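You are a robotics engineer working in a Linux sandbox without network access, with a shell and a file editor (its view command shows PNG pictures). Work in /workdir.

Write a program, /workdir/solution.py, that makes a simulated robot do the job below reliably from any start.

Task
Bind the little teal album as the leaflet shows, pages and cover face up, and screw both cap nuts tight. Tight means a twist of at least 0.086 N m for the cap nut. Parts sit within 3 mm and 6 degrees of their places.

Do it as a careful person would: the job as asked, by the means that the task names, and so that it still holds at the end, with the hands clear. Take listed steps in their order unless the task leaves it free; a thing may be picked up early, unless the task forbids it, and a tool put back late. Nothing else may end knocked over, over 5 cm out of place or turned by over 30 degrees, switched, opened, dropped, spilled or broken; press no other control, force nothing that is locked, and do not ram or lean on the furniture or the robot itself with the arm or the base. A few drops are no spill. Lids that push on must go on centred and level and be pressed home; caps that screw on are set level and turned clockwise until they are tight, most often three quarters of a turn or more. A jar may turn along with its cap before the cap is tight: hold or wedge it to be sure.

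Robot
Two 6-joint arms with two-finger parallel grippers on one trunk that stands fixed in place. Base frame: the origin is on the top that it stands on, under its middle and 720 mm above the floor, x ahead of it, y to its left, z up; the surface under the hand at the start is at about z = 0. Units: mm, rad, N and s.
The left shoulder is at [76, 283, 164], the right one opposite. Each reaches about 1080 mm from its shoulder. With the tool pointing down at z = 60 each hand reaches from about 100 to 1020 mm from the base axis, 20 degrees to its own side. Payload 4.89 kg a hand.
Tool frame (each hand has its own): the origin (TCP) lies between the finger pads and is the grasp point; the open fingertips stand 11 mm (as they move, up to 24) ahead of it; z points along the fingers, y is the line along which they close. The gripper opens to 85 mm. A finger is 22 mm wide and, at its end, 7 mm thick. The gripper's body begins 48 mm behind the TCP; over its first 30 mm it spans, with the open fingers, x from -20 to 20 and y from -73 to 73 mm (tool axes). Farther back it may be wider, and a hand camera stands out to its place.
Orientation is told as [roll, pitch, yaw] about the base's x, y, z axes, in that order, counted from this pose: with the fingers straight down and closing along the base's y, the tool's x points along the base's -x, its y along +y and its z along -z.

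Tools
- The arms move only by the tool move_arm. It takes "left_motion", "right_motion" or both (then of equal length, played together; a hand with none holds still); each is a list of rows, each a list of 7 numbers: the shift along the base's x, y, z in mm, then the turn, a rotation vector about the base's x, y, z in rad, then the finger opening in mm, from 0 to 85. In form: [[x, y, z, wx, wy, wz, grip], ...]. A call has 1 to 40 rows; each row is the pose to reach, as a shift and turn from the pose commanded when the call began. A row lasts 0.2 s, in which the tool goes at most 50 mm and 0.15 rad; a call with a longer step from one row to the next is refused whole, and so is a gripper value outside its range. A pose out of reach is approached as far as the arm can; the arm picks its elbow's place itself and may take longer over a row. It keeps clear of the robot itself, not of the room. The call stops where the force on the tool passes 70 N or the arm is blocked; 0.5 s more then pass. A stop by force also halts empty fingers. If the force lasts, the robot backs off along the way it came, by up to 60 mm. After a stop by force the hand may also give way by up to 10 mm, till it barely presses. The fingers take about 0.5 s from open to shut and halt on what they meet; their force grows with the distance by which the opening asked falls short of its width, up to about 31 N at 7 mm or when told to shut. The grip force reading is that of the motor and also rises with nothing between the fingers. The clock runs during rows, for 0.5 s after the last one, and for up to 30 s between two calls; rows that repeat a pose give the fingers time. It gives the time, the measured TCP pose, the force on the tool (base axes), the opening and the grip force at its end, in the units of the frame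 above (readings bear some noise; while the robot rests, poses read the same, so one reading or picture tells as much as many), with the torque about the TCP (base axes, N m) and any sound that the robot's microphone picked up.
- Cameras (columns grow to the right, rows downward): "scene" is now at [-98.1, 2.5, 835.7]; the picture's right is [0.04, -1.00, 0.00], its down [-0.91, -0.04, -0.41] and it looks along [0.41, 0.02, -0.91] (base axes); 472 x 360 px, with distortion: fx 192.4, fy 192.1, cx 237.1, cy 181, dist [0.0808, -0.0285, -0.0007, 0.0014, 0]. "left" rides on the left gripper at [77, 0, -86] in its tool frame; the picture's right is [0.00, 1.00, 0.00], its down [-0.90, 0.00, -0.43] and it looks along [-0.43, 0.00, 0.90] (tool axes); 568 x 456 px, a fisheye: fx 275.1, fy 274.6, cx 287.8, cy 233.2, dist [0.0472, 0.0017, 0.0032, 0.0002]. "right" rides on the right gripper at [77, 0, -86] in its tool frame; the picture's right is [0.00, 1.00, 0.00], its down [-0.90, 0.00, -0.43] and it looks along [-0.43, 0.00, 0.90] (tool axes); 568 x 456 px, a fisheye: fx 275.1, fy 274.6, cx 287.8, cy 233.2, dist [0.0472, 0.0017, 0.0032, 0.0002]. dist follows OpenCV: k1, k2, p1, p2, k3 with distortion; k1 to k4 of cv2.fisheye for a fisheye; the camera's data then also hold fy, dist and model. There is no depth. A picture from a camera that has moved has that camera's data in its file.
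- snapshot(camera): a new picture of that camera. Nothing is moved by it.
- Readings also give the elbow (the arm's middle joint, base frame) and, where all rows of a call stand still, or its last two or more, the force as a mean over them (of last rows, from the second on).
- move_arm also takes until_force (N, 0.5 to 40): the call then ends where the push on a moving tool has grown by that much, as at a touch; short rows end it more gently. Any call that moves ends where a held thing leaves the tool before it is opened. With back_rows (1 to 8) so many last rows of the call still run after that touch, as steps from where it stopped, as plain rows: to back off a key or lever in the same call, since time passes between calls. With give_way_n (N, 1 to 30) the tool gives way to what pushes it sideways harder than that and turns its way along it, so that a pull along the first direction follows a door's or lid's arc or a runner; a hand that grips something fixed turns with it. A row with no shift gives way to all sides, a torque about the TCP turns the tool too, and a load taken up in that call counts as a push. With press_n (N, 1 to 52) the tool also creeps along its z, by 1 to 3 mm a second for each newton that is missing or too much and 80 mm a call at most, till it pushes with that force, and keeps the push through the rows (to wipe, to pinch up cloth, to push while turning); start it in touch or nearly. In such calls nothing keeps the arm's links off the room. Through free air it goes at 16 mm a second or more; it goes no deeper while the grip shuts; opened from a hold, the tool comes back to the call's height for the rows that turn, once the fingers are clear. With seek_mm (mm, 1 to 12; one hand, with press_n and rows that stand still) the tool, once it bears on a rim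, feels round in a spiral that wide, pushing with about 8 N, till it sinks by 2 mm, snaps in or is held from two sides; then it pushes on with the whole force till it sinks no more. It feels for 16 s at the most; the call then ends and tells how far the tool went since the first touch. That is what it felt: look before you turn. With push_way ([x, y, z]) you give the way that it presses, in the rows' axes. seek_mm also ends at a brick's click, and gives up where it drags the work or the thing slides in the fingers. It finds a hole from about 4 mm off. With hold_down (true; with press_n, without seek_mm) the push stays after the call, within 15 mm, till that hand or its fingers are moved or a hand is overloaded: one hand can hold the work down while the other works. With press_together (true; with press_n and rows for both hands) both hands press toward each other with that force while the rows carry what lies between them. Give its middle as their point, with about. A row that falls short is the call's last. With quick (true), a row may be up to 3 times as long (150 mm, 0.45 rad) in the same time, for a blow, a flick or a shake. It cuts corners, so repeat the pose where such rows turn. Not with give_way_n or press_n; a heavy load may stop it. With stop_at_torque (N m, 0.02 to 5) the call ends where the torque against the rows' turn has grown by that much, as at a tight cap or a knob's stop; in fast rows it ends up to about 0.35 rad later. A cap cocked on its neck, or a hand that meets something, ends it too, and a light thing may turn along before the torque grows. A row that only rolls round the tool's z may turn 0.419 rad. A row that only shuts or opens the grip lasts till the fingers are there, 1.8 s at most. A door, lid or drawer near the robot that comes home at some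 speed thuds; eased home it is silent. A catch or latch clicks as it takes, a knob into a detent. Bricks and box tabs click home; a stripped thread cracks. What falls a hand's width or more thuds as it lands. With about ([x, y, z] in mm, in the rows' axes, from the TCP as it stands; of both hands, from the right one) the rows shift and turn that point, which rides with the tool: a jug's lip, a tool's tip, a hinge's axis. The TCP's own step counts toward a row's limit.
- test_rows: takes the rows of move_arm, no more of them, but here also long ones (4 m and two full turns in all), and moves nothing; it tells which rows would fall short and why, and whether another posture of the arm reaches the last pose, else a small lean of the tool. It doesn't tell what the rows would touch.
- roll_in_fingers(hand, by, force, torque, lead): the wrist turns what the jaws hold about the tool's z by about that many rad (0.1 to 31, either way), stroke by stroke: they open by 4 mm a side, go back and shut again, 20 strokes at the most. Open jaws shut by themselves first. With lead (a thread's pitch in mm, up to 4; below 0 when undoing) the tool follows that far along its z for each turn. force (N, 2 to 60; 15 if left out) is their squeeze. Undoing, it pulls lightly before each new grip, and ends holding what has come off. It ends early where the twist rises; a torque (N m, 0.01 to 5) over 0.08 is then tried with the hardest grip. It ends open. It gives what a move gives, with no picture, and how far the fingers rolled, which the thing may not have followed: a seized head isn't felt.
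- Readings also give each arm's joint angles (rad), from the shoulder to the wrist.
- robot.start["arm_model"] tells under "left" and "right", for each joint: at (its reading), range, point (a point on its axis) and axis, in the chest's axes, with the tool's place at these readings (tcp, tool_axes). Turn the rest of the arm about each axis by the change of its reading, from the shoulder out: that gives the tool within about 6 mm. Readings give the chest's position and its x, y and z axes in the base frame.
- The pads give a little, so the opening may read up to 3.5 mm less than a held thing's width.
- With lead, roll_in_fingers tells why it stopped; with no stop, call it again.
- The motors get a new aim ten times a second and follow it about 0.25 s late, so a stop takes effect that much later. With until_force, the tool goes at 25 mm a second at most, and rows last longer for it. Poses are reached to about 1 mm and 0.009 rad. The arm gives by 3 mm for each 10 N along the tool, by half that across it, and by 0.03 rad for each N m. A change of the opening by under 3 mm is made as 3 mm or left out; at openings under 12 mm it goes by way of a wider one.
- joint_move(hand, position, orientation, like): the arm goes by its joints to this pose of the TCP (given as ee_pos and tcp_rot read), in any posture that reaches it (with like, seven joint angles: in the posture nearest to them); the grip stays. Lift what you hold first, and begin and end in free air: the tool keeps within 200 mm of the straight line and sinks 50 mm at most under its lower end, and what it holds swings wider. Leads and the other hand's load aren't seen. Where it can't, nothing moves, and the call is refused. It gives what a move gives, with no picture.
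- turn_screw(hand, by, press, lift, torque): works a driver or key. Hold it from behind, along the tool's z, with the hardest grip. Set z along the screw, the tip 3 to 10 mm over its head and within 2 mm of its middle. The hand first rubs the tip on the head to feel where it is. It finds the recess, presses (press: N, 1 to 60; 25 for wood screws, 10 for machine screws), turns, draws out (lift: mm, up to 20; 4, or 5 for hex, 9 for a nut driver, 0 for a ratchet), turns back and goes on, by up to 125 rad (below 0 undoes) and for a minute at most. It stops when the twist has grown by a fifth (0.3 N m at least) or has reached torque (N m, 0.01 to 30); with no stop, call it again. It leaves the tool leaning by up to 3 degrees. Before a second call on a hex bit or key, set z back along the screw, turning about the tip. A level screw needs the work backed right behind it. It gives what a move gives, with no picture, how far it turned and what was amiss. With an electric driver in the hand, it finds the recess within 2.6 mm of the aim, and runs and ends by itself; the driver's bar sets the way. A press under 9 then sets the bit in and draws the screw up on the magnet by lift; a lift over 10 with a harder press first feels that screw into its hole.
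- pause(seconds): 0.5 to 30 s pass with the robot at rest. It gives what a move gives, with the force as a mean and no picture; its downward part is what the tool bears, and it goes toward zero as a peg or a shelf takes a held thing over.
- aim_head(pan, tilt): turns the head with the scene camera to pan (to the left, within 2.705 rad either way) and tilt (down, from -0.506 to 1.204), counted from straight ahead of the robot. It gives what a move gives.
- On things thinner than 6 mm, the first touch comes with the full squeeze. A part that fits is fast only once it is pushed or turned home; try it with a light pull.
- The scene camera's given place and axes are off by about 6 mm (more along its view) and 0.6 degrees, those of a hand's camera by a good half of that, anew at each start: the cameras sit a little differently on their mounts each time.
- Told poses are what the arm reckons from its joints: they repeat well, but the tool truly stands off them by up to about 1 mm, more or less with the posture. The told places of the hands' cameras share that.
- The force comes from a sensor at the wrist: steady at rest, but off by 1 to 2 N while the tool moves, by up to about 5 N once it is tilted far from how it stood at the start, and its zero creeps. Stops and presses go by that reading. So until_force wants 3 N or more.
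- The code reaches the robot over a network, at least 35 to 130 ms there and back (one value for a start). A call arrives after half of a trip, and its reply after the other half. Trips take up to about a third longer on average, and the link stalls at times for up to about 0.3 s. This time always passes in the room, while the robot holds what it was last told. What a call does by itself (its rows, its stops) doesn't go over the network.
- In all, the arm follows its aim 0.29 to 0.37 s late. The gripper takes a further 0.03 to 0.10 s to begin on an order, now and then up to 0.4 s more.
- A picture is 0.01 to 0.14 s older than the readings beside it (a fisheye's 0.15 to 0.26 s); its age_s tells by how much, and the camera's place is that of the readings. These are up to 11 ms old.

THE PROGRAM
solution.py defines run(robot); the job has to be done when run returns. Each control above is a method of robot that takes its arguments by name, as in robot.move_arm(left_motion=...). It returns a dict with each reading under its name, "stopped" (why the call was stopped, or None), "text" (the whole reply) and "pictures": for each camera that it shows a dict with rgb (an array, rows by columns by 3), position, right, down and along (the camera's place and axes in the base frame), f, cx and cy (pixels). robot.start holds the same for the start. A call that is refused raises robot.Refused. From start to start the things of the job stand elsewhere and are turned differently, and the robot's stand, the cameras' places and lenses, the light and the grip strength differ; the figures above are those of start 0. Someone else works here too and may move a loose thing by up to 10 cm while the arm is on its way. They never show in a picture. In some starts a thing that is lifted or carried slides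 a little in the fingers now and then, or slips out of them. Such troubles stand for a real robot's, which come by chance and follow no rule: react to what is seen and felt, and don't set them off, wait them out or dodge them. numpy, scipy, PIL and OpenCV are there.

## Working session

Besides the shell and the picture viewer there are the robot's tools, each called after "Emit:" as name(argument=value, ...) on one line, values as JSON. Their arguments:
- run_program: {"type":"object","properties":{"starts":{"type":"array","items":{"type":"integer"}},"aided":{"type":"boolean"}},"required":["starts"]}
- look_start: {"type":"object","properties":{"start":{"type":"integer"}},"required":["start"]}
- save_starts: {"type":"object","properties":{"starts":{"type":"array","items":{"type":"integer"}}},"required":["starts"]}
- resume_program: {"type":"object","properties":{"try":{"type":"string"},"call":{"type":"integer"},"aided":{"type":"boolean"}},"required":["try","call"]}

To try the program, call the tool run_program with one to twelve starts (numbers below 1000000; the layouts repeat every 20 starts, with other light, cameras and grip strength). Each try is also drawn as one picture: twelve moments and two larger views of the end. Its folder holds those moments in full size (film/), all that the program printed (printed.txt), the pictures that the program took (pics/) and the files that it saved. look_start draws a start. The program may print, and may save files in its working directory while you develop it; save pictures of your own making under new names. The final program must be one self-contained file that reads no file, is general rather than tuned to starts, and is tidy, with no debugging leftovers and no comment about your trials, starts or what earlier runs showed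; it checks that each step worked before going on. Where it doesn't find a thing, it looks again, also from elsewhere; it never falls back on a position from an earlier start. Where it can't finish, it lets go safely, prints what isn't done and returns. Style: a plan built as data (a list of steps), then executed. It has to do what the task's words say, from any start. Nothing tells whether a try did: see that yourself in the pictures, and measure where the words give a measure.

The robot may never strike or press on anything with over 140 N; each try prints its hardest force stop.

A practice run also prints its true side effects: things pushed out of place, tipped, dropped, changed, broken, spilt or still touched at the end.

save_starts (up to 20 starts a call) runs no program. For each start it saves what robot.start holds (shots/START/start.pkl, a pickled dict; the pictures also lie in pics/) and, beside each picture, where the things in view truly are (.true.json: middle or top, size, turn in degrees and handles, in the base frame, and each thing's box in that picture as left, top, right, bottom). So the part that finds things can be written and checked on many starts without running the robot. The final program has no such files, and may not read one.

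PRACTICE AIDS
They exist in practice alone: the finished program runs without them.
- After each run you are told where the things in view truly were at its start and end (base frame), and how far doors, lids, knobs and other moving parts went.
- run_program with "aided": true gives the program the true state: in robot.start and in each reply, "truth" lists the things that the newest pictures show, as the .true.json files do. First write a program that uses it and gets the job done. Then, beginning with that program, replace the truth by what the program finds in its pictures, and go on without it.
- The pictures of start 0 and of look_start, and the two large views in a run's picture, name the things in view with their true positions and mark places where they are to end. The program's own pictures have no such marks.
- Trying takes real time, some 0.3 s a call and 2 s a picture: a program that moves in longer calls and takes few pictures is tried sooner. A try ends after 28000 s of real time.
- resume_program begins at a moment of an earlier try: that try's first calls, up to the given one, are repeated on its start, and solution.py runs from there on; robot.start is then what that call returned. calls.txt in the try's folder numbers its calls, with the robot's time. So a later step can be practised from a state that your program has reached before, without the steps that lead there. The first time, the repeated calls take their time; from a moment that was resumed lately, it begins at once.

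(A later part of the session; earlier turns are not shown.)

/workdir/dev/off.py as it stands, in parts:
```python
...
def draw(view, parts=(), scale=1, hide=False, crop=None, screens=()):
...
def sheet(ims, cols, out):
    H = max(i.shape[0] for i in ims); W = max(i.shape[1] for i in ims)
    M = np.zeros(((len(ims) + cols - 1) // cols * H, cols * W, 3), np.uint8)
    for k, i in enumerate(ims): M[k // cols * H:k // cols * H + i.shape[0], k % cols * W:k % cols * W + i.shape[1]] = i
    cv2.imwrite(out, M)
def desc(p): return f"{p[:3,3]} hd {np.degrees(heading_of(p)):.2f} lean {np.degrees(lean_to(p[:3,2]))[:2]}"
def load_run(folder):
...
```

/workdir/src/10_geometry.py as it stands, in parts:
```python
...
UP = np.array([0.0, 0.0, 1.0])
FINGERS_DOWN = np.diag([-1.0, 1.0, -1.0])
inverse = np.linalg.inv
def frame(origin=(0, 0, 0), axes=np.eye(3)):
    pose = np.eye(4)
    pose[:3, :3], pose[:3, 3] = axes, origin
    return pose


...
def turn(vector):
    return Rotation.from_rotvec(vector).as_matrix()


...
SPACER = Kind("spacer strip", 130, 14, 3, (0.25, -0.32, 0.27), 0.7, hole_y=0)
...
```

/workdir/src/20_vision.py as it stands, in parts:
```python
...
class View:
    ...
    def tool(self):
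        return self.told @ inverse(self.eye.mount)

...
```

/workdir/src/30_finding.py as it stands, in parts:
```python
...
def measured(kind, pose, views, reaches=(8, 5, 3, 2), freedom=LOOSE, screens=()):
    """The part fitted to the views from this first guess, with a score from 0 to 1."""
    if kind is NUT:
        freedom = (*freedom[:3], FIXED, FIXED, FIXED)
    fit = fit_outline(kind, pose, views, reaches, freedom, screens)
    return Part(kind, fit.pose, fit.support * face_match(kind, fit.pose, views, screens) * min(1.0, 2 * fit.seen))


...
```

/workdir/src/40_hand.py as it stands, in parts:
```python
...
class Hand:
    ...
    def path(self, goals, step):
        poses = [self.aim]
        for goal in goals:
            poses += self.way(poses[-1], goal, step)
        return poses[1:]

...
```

```bash
cd /workdir; cat src/30_finding.py dev/hook.py dev/off.py dev/mont.py build.sh
```

```text
# ---------------------------------------------------------------- finding parts

PLAN_STEP = 2.0
PLAN_HEIGHT = 13.0


def peaks(scores, spacing, count, floor):
    """Row and column of the highest local maxima."""
    tops = cv2.dilate(scores, np.ones((spacing, spacing), np.uint8))
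    found = np.argwhere((scores >= tops) & (scores > floor))
    return [tuple(spot) for spot in found[np.argsort(-scores[tuple(found.T)])][:count]]


def mean_under(image, mask):
    return cv2.filter2D(image, -1, (mask / mask.sum()).astype(np.float32), borderType=cv2.BORDER_CONSTANT)


def patch_hints(kind, points, like):
    """Poses at which a patch of the part's colour and size stands out from what is round it."""
    offsets = np.arange(-42, 43) * PLAN_STEP
    x, y = np.meshgrid(offsets, offsets)
    headings = [0.0] if kind is NUT else np.arange(36) * np.pi / 36
    scores = []
    for heading in headings:
        cos, sin = np.cos(heading), np.sin(heading)
        beyond = np.maximum(np.abs(x * cos + y * sin) - kind.length / 2, np.abs(y * cos - x * sin) - kind.width / 2)
        if kind is NUT:
            beyond = np.hypot(x, y) - kind.width / 2
        scores.append(mean_under(like, beyond < -1) - 1.2 * mean_under(like, (beyond > 3) & (beyond < 10)))
    best, which = np.max(scores, 0), np.argmax(scores, 0)
    return [Part(kind, level(points[spot], headings[which[spot]]), best[spot])
            for spot in peaks(best, 11, 4, 0.1)]


def hole_hints(points, like, brightness):
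    """Poses of a strip between two dark holes: on wood, its colour does not show it."""
    depth = cv2.GaussianBlur(brightness, None, 2.5) - cv2.GaussianBlur(brightness, None, 0.6)
    scores = depth * cv2.GaussianBlur(like, None, 2.0)
    hints = []
    for first, second in itertools.combinations(peaks(scores, 7, 25, 0.015), 2):
        span = points[second] - points[first]
        line = np.linspace(first, second, 24)[3:-3].round().astype(int)
        between = np.percentile(like[tuple(line.T)], 25)
        if abs(np.linalg.norm(span) - 2 * HOLE_X) < 12 and between > 0.3:
            hints.append(Part(SPACER, level(points[first] + span / 2, np.arctan2(span[1], span[0])),
                              4 * between * min(scores[first], scores[second])))
    return sorted(hints, key=lambda hint: -hint.score)[:3]


def hints_in(view, kind):
    points, colours, seen = view.plan(PLAN_HEIGHT, PLAN_STEP)
    tints = tint_of(colours, view.grey).astype(np.float32)
    like = (likeness(tints, kind) * seen).astype(np.float32)
    hints = patch_hints(kind, points, like)
    if kind is SPACER:
        hints += hole_hints(points, like, tints[..., 2].copy())
    return hints


def face_marks(kind):
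    """Points of the top face that bear its plain colour, and points that must not."""
    if kind is NUT:
        return grid((-5, -2.5, 0, 2.5, 5), (-5, -2.5, 0, 2.5, 5), [-1]), np.zeros((0, 3))
    along = (-60, -52, -28, -20, -12, -4, 4, 12, 20, 28, 52, 60)
    if kind is SPACER:
        return grid(along, (-3, 3), [0]), grid((-HOLE_X, HOLE_X), [0], [-0.5])
    plain, marks = grid(along, (16, 23), [0]), grid((-HOLE_X, HOLE_X), [POST_Y], [0])
    middle = grid((-24, -12, 0, 12, 24), (-18, -9, 0), [0])
    if kind is BACK:
        return middle, grid((-HOLE_X, HOLE_X), [POST_Y], (POST_HEIGHT - 6, POST_HEIGHT - 2))
    if kind is FRONT:
        return plain, np.vstack([marks, marks, middle])
    if kind.relief:
        return plain, np.vstack([marks, grid((-40, 0, 40), (-16, -2), [kind.relief])])
    return plain, marks


def face_match(kind, pose, views, screens=()):
    """From 0 to 1: how well the face at this pose shows the part's colour and print."""
    plain, marks = (placed(pose, points) for points in face_marks(kind))
    matches = []
    for view in views:
        seen = view.sees(plain, screens)
        facing = unit(view.camera[:3, 3] - pose[:3, 3]) @ pose[:3, 2]
        if seen.mean() < 0.3 or facing < 0.3:
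            continue
        tints = tint_of(view.colours(plain[seen]), view.grey)
        own, spread = np.median(tints, 0), (0.16, 0.2, 0.35)
        if kind is NUT:
            shine = np.ptp(np.percentile(tints[:, 2], (20, 80)))
            match = min(1.0, shine / 0.35) * min(1.0, 1.2 * np.mean(tints[:, 1] < 0.5 * own[1]))
        else:
            match = np.mean(np.linalg.norm((tints - own) / spread, axis=1) < 1)
        match *= min(1.0, 2 * np.sqrt(likeness(own, kind)))
        shown = marks[view.sees(marks, screens)] if len(marks) else marks
        if len(shown):
            tints = tint_of(view.colours(shown), view.grey)
            match *= 0.3 + 0.7 * np.mean(np.clip(np.linalg.norm((tints - own) / spread, axis=1) - 0.3, 0, 1))
        matches.append(match)
    return float(np.mean(matches)) if matches else 0.0


def nearest_views(pose, views, count=3):
    showing = [view for view in views if view.sees(placed(pose, grid((-8, 8), (-8, 8), [0]))).mean() > 0.6]
    return sorted(showing, key=lambda view: np.linalg.norm(view.camera[:3, 3] - pose[:3, 3]))[:count]


def measured(kind, pose, views, reaches=(8, 5, 3, 2), freedom=LOOSE, screens=()):
    """The part fitted to the views from this first guess, with a score from 0 to 1."""
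    if kind is NUT:
        freedom = (*freedom[:3], FIXED, FIXED, FIXED)
    fit = fit_outline(kind, pose, views, reaches, freedom, screens)
    return Part(kind, fit.pose, fit.support * face_match(kind, fit.pose, views, screens) * min(1.0, 2 * fit.seen))


def examined(hint, views):
    """The best of the ways in which the part could lie at this hint."""
    kind, views = hint.kind, nearest_views(hint.pose, views, 1 if hint.kind is BACK else 3)
    if kind is NUT:
        turns = [(0, 0, 0)]
    elif kind is SPACER:
        turns = [(0, 0, 0), (0, 0.25, 0), (0, -0.25, 0), (0.9, 0, 0), (-0.9, 0, 0)]
    else:
        turns = [(0, 0, 0), (0, 0, np.pi)]
    best = Part(kind, hint.pose)
    for vector in turns:
        part = measured(kind, hint.pose @ frame(axes=turn(vector)), views, (9, 7, 5, 3, 2))
        if part.score > best.score and -3 < part.middle[2] < 45:
            best = part
        if best.score > 0.8:
            break
    return best


def same_place(first, second):
    local = placed(inverse(first.pose), second.middle)
    return abs(local[0]) < 0.4 * first.kind.length + 5 and abs(local[1]) < 0.5 * first.kind.width + 2 \
        and (first.kind is NUT or abs(first.pose[:3, 0] @ second.pose[:3, 0]) > 0.9)


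def find(kind, views):
    """All parts of that kind in the views, the surest first."""
    hints = sorted((hint for view in views for hint in hints_in(view, kind)), key=lambda hint: -hint.score)
    found = []
    for hint in hints[:16]:
        if not any(part.score > 0.7 and same_place(part, hint) for part in found):
            found.append(examined(hint, views))
    parts = []
    for part in sorted(found, key=lambda part: -part.score):
        if part.score > 0.1 and not any(same_place(other, part) for other in parts):
            parts.append(part)
    return parts


def find_leaflet(board, views):
    """The middle of the leaflet's foot: a pale strip on the wood behind the board."""
    x, y = np.meshgrid(np.arange(-380, 381, 2.0), np.arange(BOARD.width / 2 + 2, 290, 2.0))
    points = placed(board, np.stack([x, y, np.full_like(x, 2 - BOARD.thickness)], -1))
    pale = []
    for view in views:
        tints = tint_of(view.colours(points), view.grey)
        paleness = np.clip((tints[..., 1] - tints[..., 0] + 0.46) / 0.14, 0, 1)
        pale.append(np.where(view.sees(points), paleness, 1.0))
    pale = np.sort(pale, 0)[:2].mean(0).astype(np.float32)
    along, behind = np.meshgrid(np.abs(np.arange(-115, 116) * 2.0), np.arange(-15, 16) * 2.0)
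    end, strip = LEAFLET_LENGTH / 2, behind > 0
    scores = mean_under(pale, strip & (along < end)) + mean_under(pale, strip & (along < end) & (along > end - 20)) \
        - mean_under(pale, strip & (along > end)) - mean_under(pale, ~strip & (behind > -10) & (along < end))
    row, column = np.unravel_index(scores.argmax(), scores.shape)
    if scores[row, column] < 0.7:
        return None
    return board @ frame((x[row, column], y[row, column], -BOARD.thickness))




# ---- development hook
import pickle as _pickle, time as _time, traceback as _tb
_LOG = open('log.txt', 'w'); _META = []; _T = {}
def note(*a):
    np.set_printoptions(precision=2, suppress=True, linewidth=250)
    print(f'[{len(_META)}]', *a, file=_LOG); _LOG.flush()
def desc(p): return f"{p[:3,3].round(2)} hd {np.degrees(heading_of(p)):.2f} lean {np.degrees(lean_to(p[:3,2] * np.sign(p[2,2])))[:2].round(1)}"
_look = Hand.look
def _hook_look(self):
    v = _look(self)
    _META.append(dict(hand=self.name, opening=v.opening, view=v))
    return v
Hand.look = _hook_look
def _dump(extra=None):
    out = [dict(hand=m['hand'], **{k: (x.astype(np.uint8) if k == 'rgb' else x) for k, x in m['view'].__dict__.items() if k not in ('eye', 'rgb')}) for m in _META]
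    eyes = {m['hand']: dict(m['view'].eye.__dict__) for m in _META}
    _pickle.dump(dict(views=out, eyes=eyes, extra=extra), open('meta.pkl', 'wb'))
_run = run
def run(robot):
    try:
        _run(robot)
    except Exception:
        note(_tb.format_exc()); print(_tb.format_exc()[-600:])
    finally:
        _dump()
"""offline helpers"""
import pickle, glob, sys, time, types
import numpy as np, cv2
src = ''.join(open(f).read() for f in sorted(glob.glob('/workdir/src/*.py')))
mod = types.ModuleType('sol'); sys.modules['sol'] = mod
exec(compile(src, 'sol', 'exec'), mod.__dict__)
globals().update({k: v for k, v in mod.__dict__.items() if not k.startswith('__')})
np.set_printoptions(precision=2, suppress=True, linewidth=200)
def mkview(d, eye):
    v = View.__new__(View); v.__dict__.update(d); v.rgb = v.rgb.astype(np.float32); v.eye = eye
    return v
def load(f):
    d = pickle.load(open(f, 'rb'))
    for n in ('left', 'right'):
        eye = Eye(d[n]['mount']); d[n]['eye'] = eye
        for k in ('survey', 'cal'): d[n][k] = [mkview(x, eye) for x in d[n][k]]
        eye.learn_grey(d[n]['survey'])
    return d
def draw(view, parts=(), scale=1, hide=False, crop=None, screens=()):
    im = np.clip(view.rgb, 0, 255).astype(np.uint8)[..., ::-1].copy()
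    im = cv2.resize(im, None, fx=scale, fy=scale, interpolation=cv2.INTER_CUBIC)
    allp = []
    for kind, pose in parts:
        p = outline(kind, pose, view)[0]; s = view.sees(p, screens)
        for q, ok in zip((view.project(p) + 0.5) * scale - 0.5, s):
            if abs(q).max() < 1e4: cv2.circle(im, tuple(int(x * 16) for x in q), 12, (0, 0, 255) if ok else (255, 0, 0), -1, cv2.LINE_AA, 4); allp.append(q)
    if hide:
        for b in view.gripper():
            c = placed(b.pose, grid((-1, 1), (-1, 1), (-1, 1)) * b.half)
            for i in range(8):
                for j in range(i):
                    if bin(i ^ j).count('1') == 1:
                        q = view.project(np.linspace(c[i], c[j], 12)) * scale
                        cv2.polylines(im, [q.astype(np.int32)], False, (0, 255, 0), 1)
    if crop and allp:
        c = np.median(allp, 0).astype(int); w, h = crop
        x0 = int(np.clip(c[0] - w // 2, 0, im.shape[1] - w)); y0 = int(np.clip(c[1] - h // 2, 0, im.shape[0] - h))
        im = im[y0:y0 + h, x0:x0 + w]
    return im[::-1, ::-1] if False else im
def sheet(ims, cols, out):
    H = max(i.shape[0] for i in ims); W = max(i.shape[1] for i in ims)
    M = np.zeros(((len(ims) + cols - 1) // cols * H, cols * W, 3), np.uint8)
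    for k, i in enumerate(ims): M[k // cols * H:k // cols * H + i.shape[0], k % cols * W:k % cols * W + i.shape[1]] = i
    cv2.imwrite(out, M)
def desc(p): return f"{p[:3,3]} hd {np.degrees(heading_of(p)):.2f} lean {np.degrees(lean_to(p[:3,2]))[:2]}"
def load_run(folder):
    d = pickle.load(open(folder + '/meta.pkl', 'rb'))
    eyes = {}
    for n, e in d['eyes'].items():
        eyes[n] = Eye(e['mount']); eyes[n].__dict__.update(e)
    files = sorted((f for f in glob.glob(folder + '/pics/*.png') if not f.split('/')[-1].startswith('000_') and 'scene' not in f), key=lambda f: int(f.split('/')[-1].split('_')[0]))
    V = []
    for x, f in zip(d['views'], files):
        x = dict(x); x['rgb'] = cv2.imread(f)[..., ::-1]; x.pop('grey', None)
        v = mkview(x, eyes[x['hand']]); v.file = f; V.append(v)
    return V, d['extra']
NAMES={BACK:'back cover',FRONT:'front cover',YELLOW:'yellow album page',PINK:'pink album page',CREAM:'cream album page',SPACER:'spacer strip',NUT:'cap nut'}
import sys, cv2, numpy as np
out=sys.argv[1]; sc=float(sys.argv[2]); cols=int(sys.argv[3]); rot=sys.argv[4]=='r'
ims=[]
for f in sys.argv[5:]:
    im=cv2.imread(f)
    if rot: im=im[::-1,::-1]
    im=cv2.resize(im,None,fx=sc,fy=sc,interpolation=cv2.INTER_CUBIC if sc>=1 else cv2.INTER_AREA)
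    cv2.putText(im,f.split('/')[-1],(5,15),0,0.5,(0,255,255),1)
    ims.append(im)
H=max(i.shape[0] for i in ims); W=max(i.shape[1] for i in ims)
rows=(len(ims)+cols-1)//cols
M=np.zeros((rows*H,cols*W,3),np.uint8)
for k,i in enumerate(ims):
    M[k//cols*H:k//cols*H+i.shape[0],k%cols*W:k%cols*W+i.shape[1]]=i
cv2.imwrite(out,M)
#!/bin/bash
# build.sh dev | final
cd /workdir
if [ "$1" = final ]; then cat src/*.py | grep -v '#DEV$' > solution.py; else cat src/*.py dev/hook.py > solution.py; fi
python3 -c "import ast;ast.parse(open('solution.py').read())" && wc -l solution.py
```

View /workdir/runs/014_start6/film.png

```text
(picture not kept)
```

```bash
cd /workdir; cat > dev/pv.py <<'EOF'
"""pv.py run scale cols idx... : montage of the program's pictures by log index (1-based)"""
import sys, glob, cv2, numpy as np
run=sys.argv[1]; sc=float(sys.argv[2]); cols=int(sys.argv[3])
files = sorted((f for f in glob.glob(f'/workdir/runs/{run}/pics/*.png') if not f.split('/')[-1].startswith('000_') and 'scene' not in f), key=lambda f: int(f.split('/')[-1].split('_')[0]))
crop=None; idx=[]
for a in sys.argv[4:]:
    if ',' in a: crop=[int(x) for x in a.split(',')]
    else: idx.append(int(a))
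ims=[]
for i in idx:
    im=cv2.imread(files[i-1])
    if crop: im=im[crop[1]:crop[3],crop[0]:crop[2]]
    im=cv2.resize(im,None,fx=sc,fy=sc,interpolation=cv2.INTER_CUBIC if sc>=1 else cv2.INTER_AREA)
    cv2.putText(im,f'{i} '+files[i-1].split('/')[-1][:-4],(5,15),0,0.5,(0,255,255),1)
    ims.append(im)
H=max(i.shape[0] for i in ims); W=max(i.shape[1] for i in ims)
rows=(len(ims)+cols-1)//cols
M=np.zeros((rows*H,cols*W,3),np.uint8)
for k,i in enumerate(ims):
    M[k//cols*H:k//cols*H+i.shape[0],k%cols*W:k%cols*W+i.shape[1]]=i
cv2.imwrite('/workdir/m.png',M)
EOF
python3 dev/pv.py 014_start6 0.75 3 24 26 27 28 30 31 45 46 49; cat runs/014_start6/calls.txt | sed -n '160,180p' | cut -c1-220
```

```text
160 324.0 s move_arm
```

View /workdir/m.png

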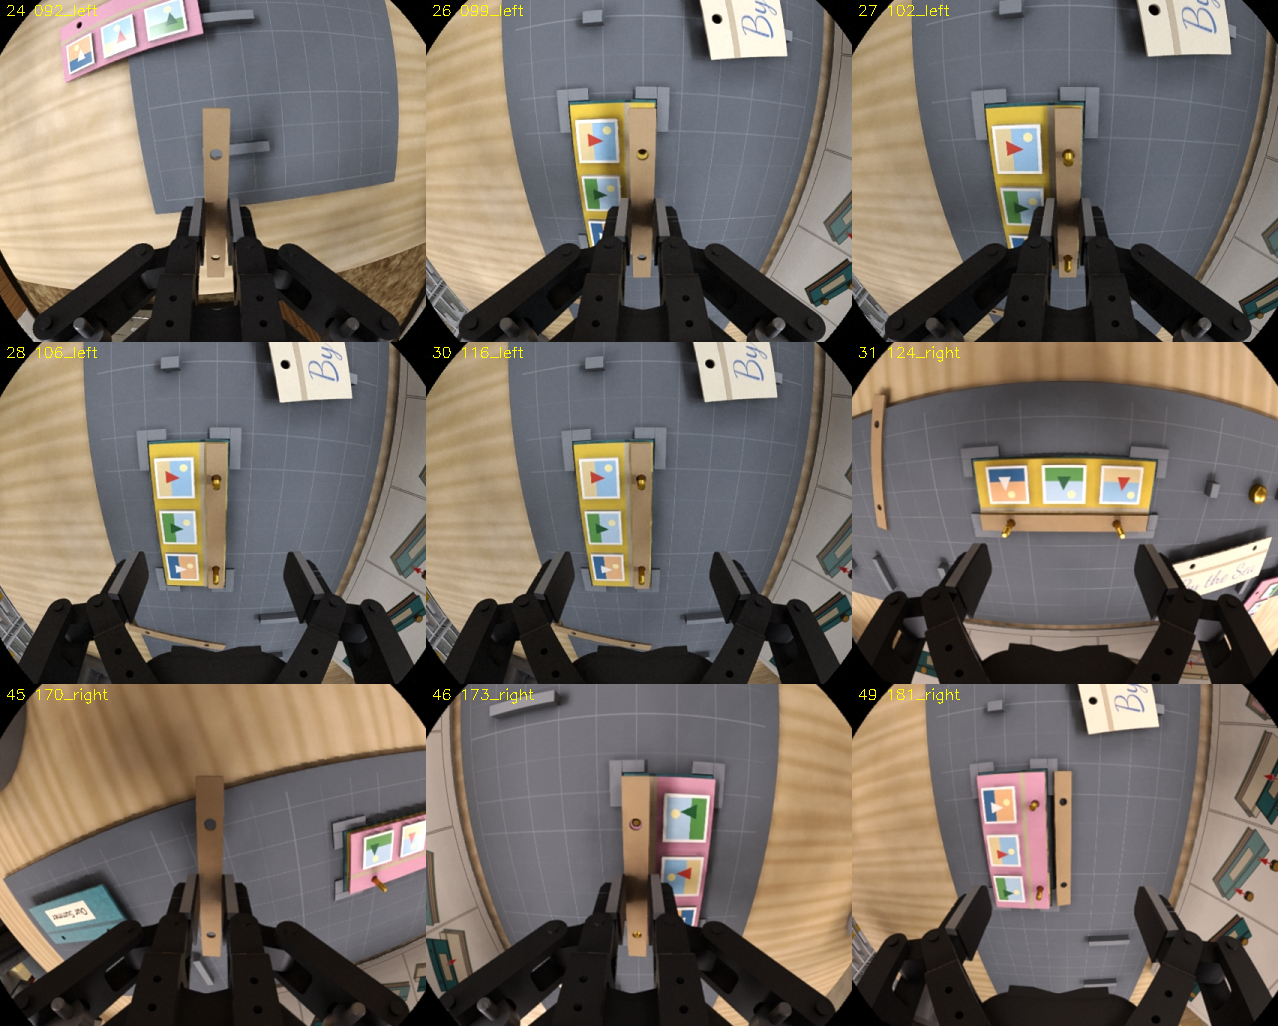

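```bash
cd /workdir; cat runs/014_start10/calls.txt | sed -n '1,75p' | tr '\n' ';' | cut -c1-2500; echo; cat > /tmp/a.py <<'EOF'
import sys; sys.path.insert(0,'/workdir/dev')
from off import *
V,_=load_run('/workdir/runs/014_start6')
def held(x,z,pitch=0,flip=0): return frame((0,0,0),FINGERS_DOWN)@frame((x,0,z),turn((0,pitch,0))@turn(UP*flip))
ims=[]
for i,h in ((45,held(0.33,-21.34)),(27,held(0.4,-19.04)),(24,held(-0.16,-19.18))):
    v=V[i-1]
    f=measured(SPACER,v.tool@h,[v],(12,8,5,3,2,2))
    f2=measured(SPACER,v.tool@h,[v],(3,2,2))
    print(i,desc(inverse(v.tool@frame(axes=FINGERS_DOWN))@f.pose),f.score,desc(inverse(v.tool@frame(axes=FINGERS_DOWN))@f2.pose),f2.score)
    ims.append(draw(v,[(SPACER,v.tool@h)],3)[300:1200,720:1020])
    ims.append(draw(v,[(SPACER,f.pose)],3)[300:1200,720:1020])
sheet(ims,6,'/workdir/m.png')
EOF
python3 /tmp/a.py
```

```text
1 3.8 s move_arm;2 6.7 s move_arm;3 9.4 s move_arm;4 9.4 s snapshot;5 11.7 s move_arm;6 11.7 s snapshot;7 14.0 s move_arm;8 14.1 s snapshot;9 18.4 s move_arm;10 21.0 s move_arm;11 21.1 s snapshot;12 23.3 s move_arm;13 23.4 s snapshot;14 25.7 s move_arm;15 25.7 s snapshot;16 32.3 s move_arm;17 32.4 s snapshot;18 34.0 s move_arm;19 34.1 s snapshot;20 39.0 s move_arm;21 41.0 s move_arm;22 41.1 s snapshot;23 42.8 s move_arm;24 42.8 s snapshot;25 44.4 s move_arm;26 46.7 s move_arm;27 48.2 s move_arm;28 53.4 s move_arm;29 58.4 s move_arm;30 58.5 s snapshot;31 60.1 s move_arm;32 60.2 s snapshot;33 65.1 s move_arm;34 67.1 s move_arm;35 67.2 s snapshot;36 68.9 s move_arm;37 68.9 s snapshot;38 70.5 s move_arm;39 72.8 s move_arm;40 74.3 s move_arm;41 92.5 s move_arm;42 96.7 s move_arm;43 96.8 s snapshot;44 98.9 s move_arm;45 100.1 s move_arm;46 100.2 s snapshot;47 102.9 s move_arm;48 105.8 s move_arm;49 107.2 s move_arm;50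 109.3 s move_arm;51 111.2 s move_arm;52 113.2 s move_arm;53 113.2 s snapshot;54 115.7 s move_arm;55 117.0 s move_arm;56 117.0 s snapshot;57 119.7 s move_arm;58 122.6 s move_arm;59 124.0 s move_arm;60 126.1 s move_arm;61 128.0 s move_arm;62 129.9 s move_arm;63 130.0 s snapshot;64 135.5 s move_arm;65 137.5 s move_arm;66 138.8 s move_arm;67 138.8 s snapshot;68 141.6 s move_arm;69 144.2 s move_arm;70 146.3 s move_arm;71 148.8 s move_arm;72 150.8 s move_arm;73 150.9 s snapshot;74 156.8 s move_arm;75 158.8 s move_arm;

45 [  0.15  -0.14 -18.71] hd -0.00 lean [ 2.57 -4.72] 0.6000000000000001 [  0.27  -0.05 -20.76] hd 0.04 lean [-2.06 -0.91] 0.5459999999999999
27 [ -1.53   0.12 -15.98] hd 0.11 lean [3.72 1.06] 0.5255555555555556 [ -0.08   0.12 -17.16] hd 0.06 lean [0.68 1.01] 0.42
24 [  0.04  -0.19 -18.44] hd -0.03 lean [ 0.51 -0.15] 0.6533333333333333 [  0.04  -0.18 -18.4 ] hd -0.02 lean [-0.24 -0.12] 0.6533333333333333
```

View /workdir/m.png

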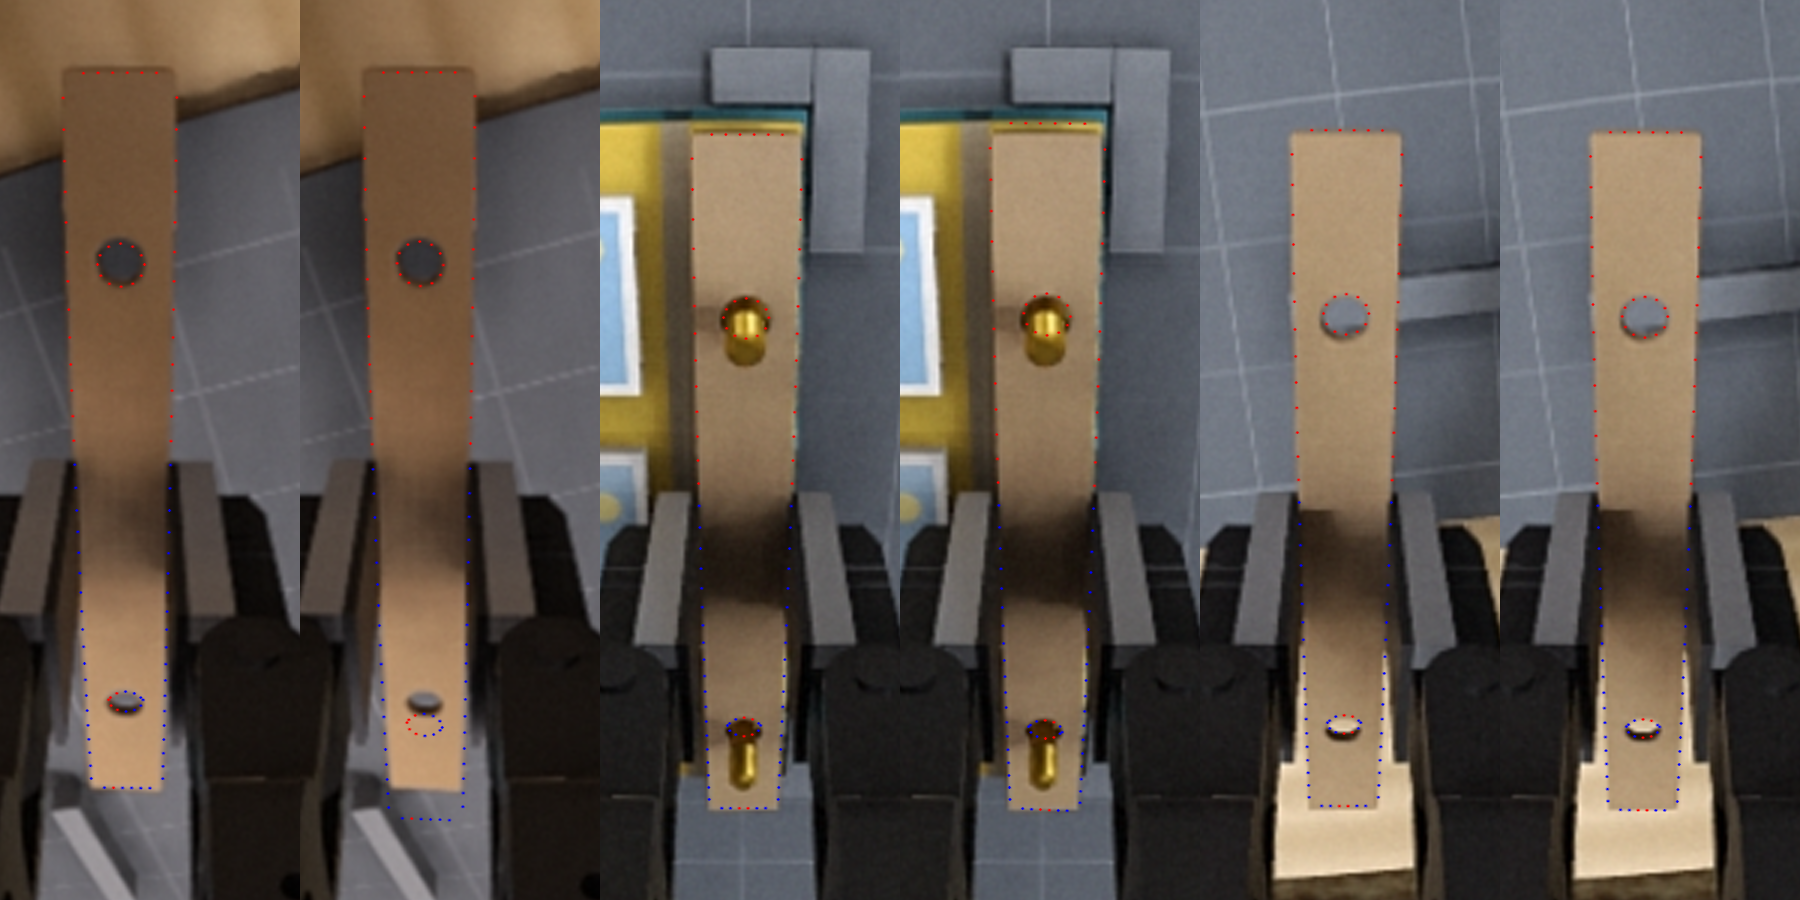

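```bash
cd /workdir; cat > dev/xhead.py <<'EOF'
import numpy as np
from scipy.spatial.transform import Rotation as R
np.set_printoptions(precision=2, suppress=True, linewidth=200)
LOG=open('log.txt','w')
def note(*a): print(*a,file=LOG); LOG.flush()
class H:
    def __init__(s,robot,name):
        s.r=robot; s.n=name; s.rep=robot.start; s.sync(); s.g=s.get('opening')
    def get(s,k): return s.rep[f'{s.n}_{k}']
    def sync(s):
        s.p=np.array(s.get('ee_pos'),float); s.R=R.from_euler('xyz',s.get('tcp_rot'))
    def go(s,p=None,rpy=None,g=None,step=10,still=2,tag=None,**o):
        p=s.p if p is None else np.array(p,float); Rn=s.R if rpy is None else R.from_euler('xyz',rpy)
        if g is not None: s.g=g
        d=p-s.p; w=(Rn*s.R.inv()).as_rotvec()
        n=int(np.ceil(max(np.linalg.norm(d)/step,np.linalg.norm(w)/0.12,0.5)))
        rows=[[*map(float,d*(i+1)/n),*map(float,w*(i+1)/n),float(s.g)] for i in range(n)]
        rows+=rows[-1:]*still
        s.rep=s.r.move_arm(**{s.n+'_motion':rows},**o)
        s.p,s.R=p,Rn
        if s.rep['stopped'] or 'press_n' in o: s.sync()
        if tag: s.say(tag)
    def say(s,tag):
        note(tag,'pos',s.get('ee_pos'),'rot',s.get('tcp_rot'),'F',s.get('force'),'M',s.get('moment'),'open',s.get('opening'),'ff',s.get('finger_force'),(s.rep.get('stopped') or '')[:90])
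    def snap(s): return s.r.snapshot(camera=s.n)
EOF
cat dev/xhead.py > solution.py; cat >> solution.py <<'EOF'
def run(robot):
    note(list(robot.start.keys()))
    h=H(robot,'right'); h.say('start')
    yaw=h.get('tcp_rot')[2]; xy=np.array([350.0,-242.5])
    def trial(name,op,back,**o):
        note('--',name)
        h.go([*xy,36],[0,0,yaw],op,tag='above')
        h.go([*xy,20],step=0.8,still=0,until_force=3,tag='touch')
        if back: h.go(h.p+[0,0,back],tag='back')
        h.go(g=51,still=4,tag='shut',**o)
        p=h.p.copy()
        h.go(p+[0,0,12],step=3,tag='lift'); h.snap()
        if h.get('opening')>53.5:
            h.go(p+[0,0,1.5],step=3); h.go(g=64,still=3)
    trial('plain 60',60,0)
    trial('press 60',60,0,press_n=3)
    trial('back 60',60,1.0)
    trial('plain 64',64,0)
    trial('press 64',64,0,press_n=3)
    trial('back 64',64,1.6)
EOF
```

```text
(no output)
```

Emit:
resume_program(try="014_start10", call=46, aided=true)

```text
start 10: the program ran to its end; ended at 163 s after 36 calls; force stops 0; side effects: none; picture: runs/015_start10/film.png
truly, at the start (base frame, mm): yellow album page middle [340.0, -255.0, 9.0], turned 53.0 degrees; spacer strip middle [210.0, 41.0, 7.0], turned 5.0 degrees; pink album page middle [461.0, 312.0, 8.0], turned 23.0 degrees; spacer strip middle [399.0, -451.0, 17.0], turned -166.0 degrees; cream album page middle [395.0, 105.0, 17.0], turned -91.0 degrees; front cover middle [290.0, -395.0, 18.0], turned -88.0 degrees; cap nut middle [213.0, -165.0, 9.0], turned 152.0 degrees; cap nut middle [397.0, -501.0, 12.0], turned 139.0 degrees; album leaflet middle [570.0, -65.0, 133.0], turned -90.0 degrees; iron heat dial middle [820.0, 45.0, 238.0], turned to 0.0 degrees (shut 0.0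, open 270.0); iron middle [820.0, 60.0, 235.0], turned -90.0 degrees; quilt square middle [818.0, -382.0, 160.0], its own corners [[973.0, -210.0, 160.0], [669.0, -227.0, 163.0], [674.0, -534.0, 161.0], [977.0, -518.0, 167.0]], 100% lying open; album project board middle [340.0, -65.0, 8.0], turned -90.0 degrees; back cover middle [300.0, -65.0, 20.0], turned -90.0 degrees; ironing board middle [820.0, -350.0, -281.0], turned -90.0 degrees
truly, at the end (base frame, mm): yellow album page middle [339.0, -254.0, 9.0], turned 53.0 degrees; spacer strip middle [210.0, 41.0, 7.0], turned 5.0 degrees; pink album page middle [461.0, 312.0, 8.0], turned 23.0 degrees; spacer strip middle [399.0, -451.0, 17.0], turned -166.0 degrees; cream album page middle [395.0, 105.0, 17.0], turned -91.0 degrees; front cover middle [290.0, -395.0, 18.0], turned -88.0 degrees; cap nut middle [213.0, -165.0, 9.0], turned 152.0 degrees; album project board middle [340.0, -65.0, 8.0], turned -90.0 degrees; back cover middle [300.0, -65.0, 20.0], turned -90.0 degrees; album leaflet middle [570.0, -65.0, 133.0], turned -90.0 degrees
truly, parts that move: iron heat dial turns from 0 (shut) to 270 (open) degrees: 0 at the start, 0 to 0 on the way, 0 at the end
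```

```bash
cd /workdir; cat runs/015_start10/log.txt; python3 dev/pv.py 015_start10 0.75 3 1 2 3 4 5 6; ls runs/015_start10/pics | tail -14
```

```text
['stopped', 'text', 'time', 'left_ee_pos', 'left_tcp_rot', 'left_force', 'left_moment', 'left_opening', 'left_finger_force', 'left_joint angles', 'left_elbow', 'right_ee_pos', 'right_tcp_rot', 'right_force', 'right_moment', 'right_opening', 'right_finger_force', 'right_joint angles', 'right_elbow', 'chest position', 'chest axes', 'head pan, tilt', 'taken', 'truth', 'pictures', 'arm_model']
start pos [349.8, -242.3, 55.1] rot [0.015, -0.012, 0.925] F [0.3, -0.4, 0.8] M [0.03, 0.07, 0.0] open 64.4 ff 0.1 
-- plain 60
above pos [350.0, -243.2, 35.6] rot [0.009, 0.002, 0.925] F [0.4, -0.5, 0.9] M [0.04, 0.08, 0.01] open 60.3 ff 0.2 
touch pos [349.9, -242.8, 25.4] rot [0.007, 0.002, 0.927] F [-1.1, 0.5, 1.0] M [-0.07, -0.14, 0.03] open 60.3 ff 0.0 stopped in row 16 (right hand): the force on the tool changed by as much as was asked; the
shut pos [350.0, -243.1, 26.2] rot [0.002, 0.0, 0.925] F [-1.2, -0.5, 3.6] M [0.01, -0.14, 0.01] open 55.5 ff 20.2 
lift pos [350.1, -243.2, 37.3] rot [0.005, 0.002, 0.925] F [0.0, -0.5, 0.8] M [0.08, -0.01, 0.0] open 55.5 ff 19.9 
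-- press 60
above pos [349.9, -243.1, 36.0] rot [-0.003, -0.004, 0.925] F [0.4, -0.5, 0.8] M [0.06, 0.07, 0.0] open 60.7 ff 0.1 
touch pos [350.1, -242.6, 25.0] rot [-0.001, -0.004, 0.925] F [0.5, 0.0, 1.5] M [0.05, 0.13, -0.01] open 60.7 ff 0.1 stopped in row 16 (right hand): the force on the tool changed by as much as was asked; the
shut pos [350.3, -242.3, 29.2] rot [-0.001, -0.002, 0.925] F [-1.4, 0.5, 3.6] M [-0.08, 0.08, -0.02] open 51.1 ff 1.5 
lift pos [350.4, -242.2, 34.0] rot [-0.001, -0.004, 0.925] F [-0.7, -0.5, 0.0] M [0.06, -0.09, 0.01] open 50.7 ff 0.2 stopped in row 3 (right hand): the held thing left the tool; the commanded pose is now the
-- back 60
above pos [349.4, -242.2, 36.4] rot [-0.001, -0.004, 0.925] F [-0.6, -0.6, -0.6] M [0.07, -0.08, 0.0] open 59.6 ff 0.1 
touch pos [349.6, -242.2, 25.2] rot [-0.001, -0.004, 0.925] F [0.1, 0.3, 0.6] M [-0.04, 0.04, -0.02] open 59.6 ff 0.1 stopped in row 16 (right hand): the force on the tool changed by as much as was asked; the
back pos [349.7, -242.0, 26.2] rot [-0.001, -0.004, 0.925] F [0.0, 0.1, 0.1] M [-0.04, 0.03, -0.01] open 59.6 ff 0.0 
shut pos [350.0, -242.3, 28.8] rot [-0.001, -0.004, 0.925] F [-1.2, -0.9, 7.7] M [0.0, 0.08, 0.01] open 51.1 ff 1.2 
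lift pos [350.2, -242.3, 38.1] rot [-0.001, -0.004, 0.925] F [0.9, 0.0, 0.1] M [-0.01, 0.15, 0.0] open 50.7 ff 0.0 
-- plain 64
above pos [350.2, -243.1, 35.9] rot [0.002, 0.009, 0.925] F [-0.5, -1.4, 0.2] M [0.16, -0.05, 0.0] open 63.6 ff 0.0 
touch pos [350.5, -243.2, 24.4] rot [0.0, 0.009, 0.925] F [0.2, -1.1, -0.2] M [0.15, 0.02, 0.01] open 63.6 ff 0.0 stopped in row 18 (right hand): the force on the tool changed by as much as was asked; the
shut pos [351.4, -243.0, 29.2] rot [0.003, 0.005, 0.923] F [-0.3, -1.6, 5.1] M [0.07, 0.03, -0.01] open 48.8 ff 0.5 stopped in row 3 (right hand): the held thing left the tool; the commanded pose is now the
lift pos [350.8, -243.1, 40.2] rot [0.003, 0.007, 0.923] F [0.3, 0.0, 0.1] M [-0.02, 0.06, -0.01] open 51.4 ff 0.0 
-- press 64
above pos [350.1, -243.2, 35.0] rot [0.003, 0.007, 0.923] F [0.3, -0.1, 0.6] M [0.0, 0.07, -0.01] open 64.4 ff 0.0 
touch pos [349.6, -242.8, 24.3] rot [0.003, 0.005, 0.923] F [-0.2, -1.2, 0.4] M [0.15, -0.03, 0.0] open 64.4 ff 0.4 stopped in row 16 (right hand): the force on the tool changed by as much as was asked; the
shut pos [349.4, -242.9, 26.3] rot [0.0, 0.004, 0.923] F [0.3, -0.8, 0.2] M [0.13, 0.02, 0.0] open 55.5 ff 19.6 
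lift pos [349.4, -242.4, 38.1] rot [0.0, 0.004, 0.923] F [0.0, -0.3, 0.1] M [0.05, 0.01, 0.0] open 55.5 ff 20.3 
-- back 64
above pos [350.0, -242.3, 35.9] rot [0.004, -0.003, 0.923] F [-0.1, -1.6, -0.5] M [0.24, 0.01, 0.0] open 64.8 ff 0.0 
touch pos [349.6, -242.2, 24.2] rot [0.004, -0.003, 0.923] F [-0.6, -0.6, 0.6] M [0.1, -0.07, 0.02] open 64.8 ff 0.1 stopped in row 17 (right hand): the force on the tool changed by as much as was asked; the
back pos [349.6, -242.2, 25.8] rot [0.004, -0.003, 0.923] F [-0.6, -0.6, -0.4] M [0.07, -0.05, 0.02] open 64.8 ff 0.0 
shut pos [350.4, -242.1, 28.8] rot [0.005, -0.003, 0.93] F [-2.0, -1.4, 9.3] M [0.16, 0.22, -0.03] open 50.0 ff 2.3 
lift pos [350.6, -242.1, 37.3] rot [0.0, -0.003, 0.93] F [-0.5, -0.9, -0.4] M [0.12, -0.06, -0.02] open 49.6 ff 0.1 
060_right.json
060_right.png
066_right.json
066_right.png
075_right.json
075_right.png
082_right.json
082_right.png
088_right.json
088_right.png
094_right.json
094_right.png
104_right.json
104_right.png
```

```bash
cd /workdir; cat dev/xhead.py > solution.py; cat >> solution.py <<'EOF'
def run(robot):
    h=H(robot,'right')
    yaw=h.get('tcp_rot')[2]; xy=np.array([350.0,-242.5])
    def trial(name,op,back,to,pitch=0,force=3,**o):
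        rpy=(R.from_euler('z',yaw)*R.from_euler('y',pitch)).as_euler('xyz')
        h.go([*xy,32+abs(pitch)*12],rpy,op)
        h.go([*xy,18],step=0.8,still=0,until_force=force)
        z0=h.get('ee_pos')[2]; f0=h.get('force')[2]; o0=h.get('opening')
        if back: h.go(h.p+[0,0,back])
        h.go(g=to,still=3,**o)
        z1,f1,o1,ff=h.get('ee_pos')[2],h.get('force')[2],h.get('opening'),h.get('finger_force')
        p=h.p.copy()
        h.go(p+[0,0,8],step=4,still=0)
        ok=h.get('opening')>54.9 and h.get('finger_force')>2 and not h.rep['stopped']
        note(name,'OK ' if ok else 'bad','touch',z0,f0,o0,'shut',z1,f1,o1,ff,'lift',h.get('opening'),h.get('finger_force'),(h.rep['stopped'] or '')[:60])
        if ok:
            h.go(p+[0,0,1.5],step=4,still=0); h.go(g=62,still=2)
    for k in range(4):
        trial('to54   ',60,0,54)
        trial('to54 bk',60,0.8,54)
        trial('to53   ',60,0,53)
        trial('to51   ',60,0,51)
        trial('deep 51',60,-3,51)
        trial('deep 54',60,-2,54)
        trial('pitch51',60,0,51,pitch=0.15)
        trial('pitch54',60,0,54,pitch=0.15)
EOF
```

```text
(no output)
```

Emit:
resume_program(try="014_start10", call=46)

```text
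start 10: the program ran to its end; ended at 361 s after 156 calls; force stops 0; side effects: none; picture: runs/016_start10/film.png
truly, at the start (base frame, mm): yellow album page middle [340.0, -255.0, 9.0], turned 53.0 degrees; spacer strip middle [210.0, 41.0, 7.0], turned 5.0 degrees; pink album page middle [461.0, 312.0, 8.0], turned 23.0 degrees; spacer strip middle [399.0, -451.0, 17.0], turned -166.0 degrees; cream album page middle [395.0, 105.0, 17.0], turned -91.0 degrees; front cover middle [290.0, -395.0, 18.0], turned -88.0 degrees; cap nut middle [213.0, -165.0, 9.0], turned 152.0 degrees; cap nut middle [397.0, -501.0, 12.0], turned 139.0 degrees; album leaflet middle [570.0, -65.0, 133.0], turned -90.0 degrees; iron heat dial middle [820.0, 45.0, 238.0], turned to 0.0 degrees (shut 0.0, open 270.0); iron middle [820.0, 60.0, 235.0], turned -90.0 degrees; quilt square middle [818.0, -382.0, 160.0], its own corners [[973.0, -210.0, 160.0], [669.0, -227.0, 163.0], [674.0, -534.0, 161.0], [977.0, -518.0, 167.0]], 100% lying open; album project board middle [340.0, -65.0, 8.0], turned -90.0 degrees; back cover middle [300.0, -65.0, 20.0], turned -90.0 degrees; ironing board middle [820.0, -350.0, -281.0], turned -90.0 degrees
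truly, at the end (base frame, mm): yellow album page middle [340.0, -257.0, 9.0], turned 54.0 degrees; spacer strip middle [210.0, 41.0, 7.0], turned 5.0 degrees; pink album page middle [462.0, 312.0, 8.0], turned 24.0 degrees; spacer strip middle [400.0, -452.0, 17.0], turned -167.0 degrees; cream album page middle [395.0, 105.0, 17.0], turned -91.0 degrees; front cover middle [290.0, -395.0, 18.0], turned -88.0 degrees; cap nut middle [213.0, -165.0, 9.0], turned 152.0 degrees; album project board middle [340.0, -65.0, 8.0], turned -90.0 degrees; back cover middle [300.0, -65.0, 20.0], turned -90.0 degrees; album leaflet middle [570.0, -65.0, 133.0], turned -90.0 degrees
truly, parts that move: iron heat dial turns from 0 (shut) to 270 (open) degrees: 0 at the start, 0 to 0 on the way, 0 at the end
```

```bash
cd /workdir; sort -s -k1,2 runs/016_start10/log.txt
```

```text
deep 51 bad touch 25.1 0.8 59.9 shut 28.7 18.1 50.7 8.5 lift 51.4 0.1 stopped in row 2 (right hand): the held thing left the tool;
deep 51 bad touch 24.9 0.9 59.9 shut 28.6 21.5 50.7 8.5 lift 52.2 0.0 stopped in row 2 (right hand): the held thing left the tool;
deep 51 bad touch 25.3 1.3 59.6 shut 29.2 5.0 48.8 0.0 lift 51.4 0.1 
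deep 51 bad touch 25.2 1.2 59.9 shut 27.8 17.9 52.5 16.6 lift 51.1 0.0 stopped in row 2 (right hand): the held thing left the tool;
deep 54 bad touch 25.0 0.8 60.7 shut 28.3 14.2 52.2 4.9 lift 54.0 0.0 stopped in row 2 (right hand): the held thing left the tool;
deep 54 bad touch 25.0 1.1 59.9 shut 28.4 15.5 52.5 5.7 lift 51.1 0.0 stopped in row 2 (right hand): the held thing left the tool;
deep 54 OK  touch 25.1 1.0 60.7 shut 26.3 11.7 55.5 16.3 lift 55.5 16.7 
deep 54 bad touch 25.0 1.6 60.3 shut 27.8 15.2 53.3 11.7 lift 54.4 0.1 stopped in row 2 (right hand): the held thing left the tool;
pitch51 OK  touch 26.4 0.3 59.9 shut 27.7 4.2 55.5 20.2 lift 55.5 20.1 
pitch51 OK  touch 26.5 1.3 59.9 shut 27.7 3.5 55.5 19.6 lift 55.5 20.4 
pitch51 OK  touch 26.3 1.9 62.2 shut 27.9 3.4 55.5 20.4 lift 55.5 20.6 
pitch51 OK  touch 26.3 2.0 60.3 shut 27.5 5.6 55.5 20.8 lift 55.5 19.9 
pitch54 OK  touch 26.9 0.9 59.6 shut 27.7 0.0 60.3 4.2 lift 55.5 3.6 
pitch54 OK  touch 26.9 1.7 59.6 shut 27.9 4.3 55.5 2.7 lift 55.5 2.5 
pitch54 bad touch 27.1 3.3 58.1 shut 27.4 3.6 55.5 3.3 lift 54.0 0.0 stopped in row 2 (right hand): the held thing left the tool;
pitch54 bad touch 26.7 1.4 59.2 shut 26.8 0.3 64.0 0.0 lift 55.5 4.1 stopped in row 1 (right hand): the held thing left the tool;
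to51    OK  touch 25.1 1.2 60.3 shut 26.2 4.3 55.5 20.5 lift 55.5 20.5 
to51    bad touch 25.3 1.2 59.9 shut 28.7 10.8 51.4 2.8 lift 50.7 0.0 
to51    bad touch 25.3 0.8 59.9 shut 29.6 3.2 48.1 1.1 lift 50.7 0.0 
to51    bad touch 25.5 0.8 59.6 shut 28.5 11.2 51.4 2.4 lift 51.1 0.0 
to53    bad touch 25.2 1.0 59.9 shut 27.9 8.1 53.3 1.4 lift 52.9 0.0 
to53    bad touch 25.4 1.2 59.9 shut 28.6 13.5 51.1 3.7 lift 53.3 0.0 stopped in row 2 (right hand): the held thing left the tool;
to53    bad touch 25.4 1.2 59.9 shut 28.1 8.7 52.5 8.6 lift 51.4 3.1 
to53    bad touch 25.2 1.5 59.6 shut 28.1 9.2 53.3 1.7 lift 52.9 0.1 
to54    bad touch 25.0 0.9 60.3 shut 28.1 9.6 52.9 8.2 lift 53.6 0.0 stopped in row 2 (right hand): the held thing left the tool;
to54    bad touch 24.8 1.0 62.2 shut 26.8 6.9 54.4 2.4 lift 54.0 0.0 
to54    bad touch 25.1 0.8 59.9 shut 27.1 6.1 54.4 1.4 lift 54.0 0.0 
to54    bad touch 25.0 0.2 59.9 shut 28.0 8.3 54.4 1.6 lift 53.6 0.0 
to54 bk bad touch 25.4 0.9 59.9 shut 27.6 4.1 54.4 1.9 lift 54.0 0.1 
to54 bk bad touch 25.3 0.4 59.9 shut 27.5 3.6 54.4 1.7 lift 54.0 0.1 
to54 bk bad touch 25.3 0.5 59.9 shut 27.7 4.8 54.0 0.5 lift 54.0 0.0 
to54 bk bad touch 25.4 1.0 59.6 shut 27.9 5.8 54.0 0.8 lift 53.6 0.1 
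```

```bash
cd /workdir; python3 - <<'EOF'
s=open('solution.py').read()
i=s.index("    for k in range(4):")
s=s[:i]+'''    for k in range(4):
        for pitch in (0.06,0.12,-0.12,0.2,-0.2,0.3):
            trial(f'p{pitch:+.2f} 64',64,0,51,pitch=pitch)
        trial('p+0.15 64 back',64,1.3,51,pitch=0.15)
        trial('p+0.15 64 shut',64,0,30,pitch=0.15)
        trial('p+0.15 64 press',64,0,51,pitch=0.15,press_n=3)
'''
open('solution.py','w').write(s)
EOF
```

```text
(no output)
```

Emit:
resume_program(try="014_start10", call=46)

```text
start 10: the program ran to its end; ended at 459 s after 210 calls; force stops 2, the hardest at 70 N; side effects: none; picture: runs/017_start10/film.png
truly, at the start (base frame, mm): yellow album page middle [340.0, -255.0, 9.0], turned 53.0 degrees; spacer strip middle [210.0, 41.0, 7.0], turned 5.0 degrees; pink album page middle [461.0, 312.0, 8.0], turned 23.0 degrees; spacer strip middle [399.0, -451.0, 17.0], turned -166.0 degrees; cream album page middle [395.0, 105.0, 17.0], turned -91.0 degrees; front cover middle [290.0, -395.0, 18.0], turned -88.0 degrees; cap nut middle [213.0, -165.0, 9.0], turned 152.0 degrees; cap nut middle [397.0, -501.0, 12.0], turned 139.0 degrees; album leaflet middle [570.0, -65.0, 133.0], turned -90.0 degrees; iron heat dial middle [820.0, 45.0, 238.0], turned to 0.0 degrees (shut 0.0, open 270.0); iron middle [820.0, 60.0, 235.0], turned -90.0 degrees; quilt square middle [818.0, -382.0, 160.0], its own corners [[973.0, -210.0, 160.0], [669.0, -227.0, 163.0], [674.0, -534.0, 161.0], [977.0, -518.0, 167.0]], 100% lying open; album project board middle [340.0, -65.0, 8.0], turned -90.0 degrees; back cover middle [300.0, -65.0, 20.0], turned -90.0 degrees; ironing board middle [820.0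, -350.0, -281.0], turned -90.0 degrees
truly, at the end (base frame, mm): yellow album page middle [334.0, -265.0, 9.0], turned 53.0 degrees; spacer strip middle [210.0, 41.0, 7.0], turned 4.0 degrees; pink album page middle [462.0, 312.0, 8.0], turned 24.0 degrees; spacer strip middle [400.0, -452.0, 17.0], turned -167.0 degrees; cream album page middle [395.0, 105.0, 17.0], turned -91.0 degrees; front cover middle [290.0, -395.0, 18.0], turned -88.0 degrees; cap nut middle [213.0, -165.0, 9.0], turned 151.0 degrees; album project board middle [340.0, -65.0, 8.0], turned -90.0 degrees; back cover middle [300.0, -65.0, 20.0], turned -90.0 degrees; album leaflet middle [570.0, -65.0, 133.0], turned -90.0 degrees
truly, parts that move: iron heat dial turns from 0 (shut) to 270 (open) degrees: 0 at the start, 0 to 0 on the way, 0 at the end
```

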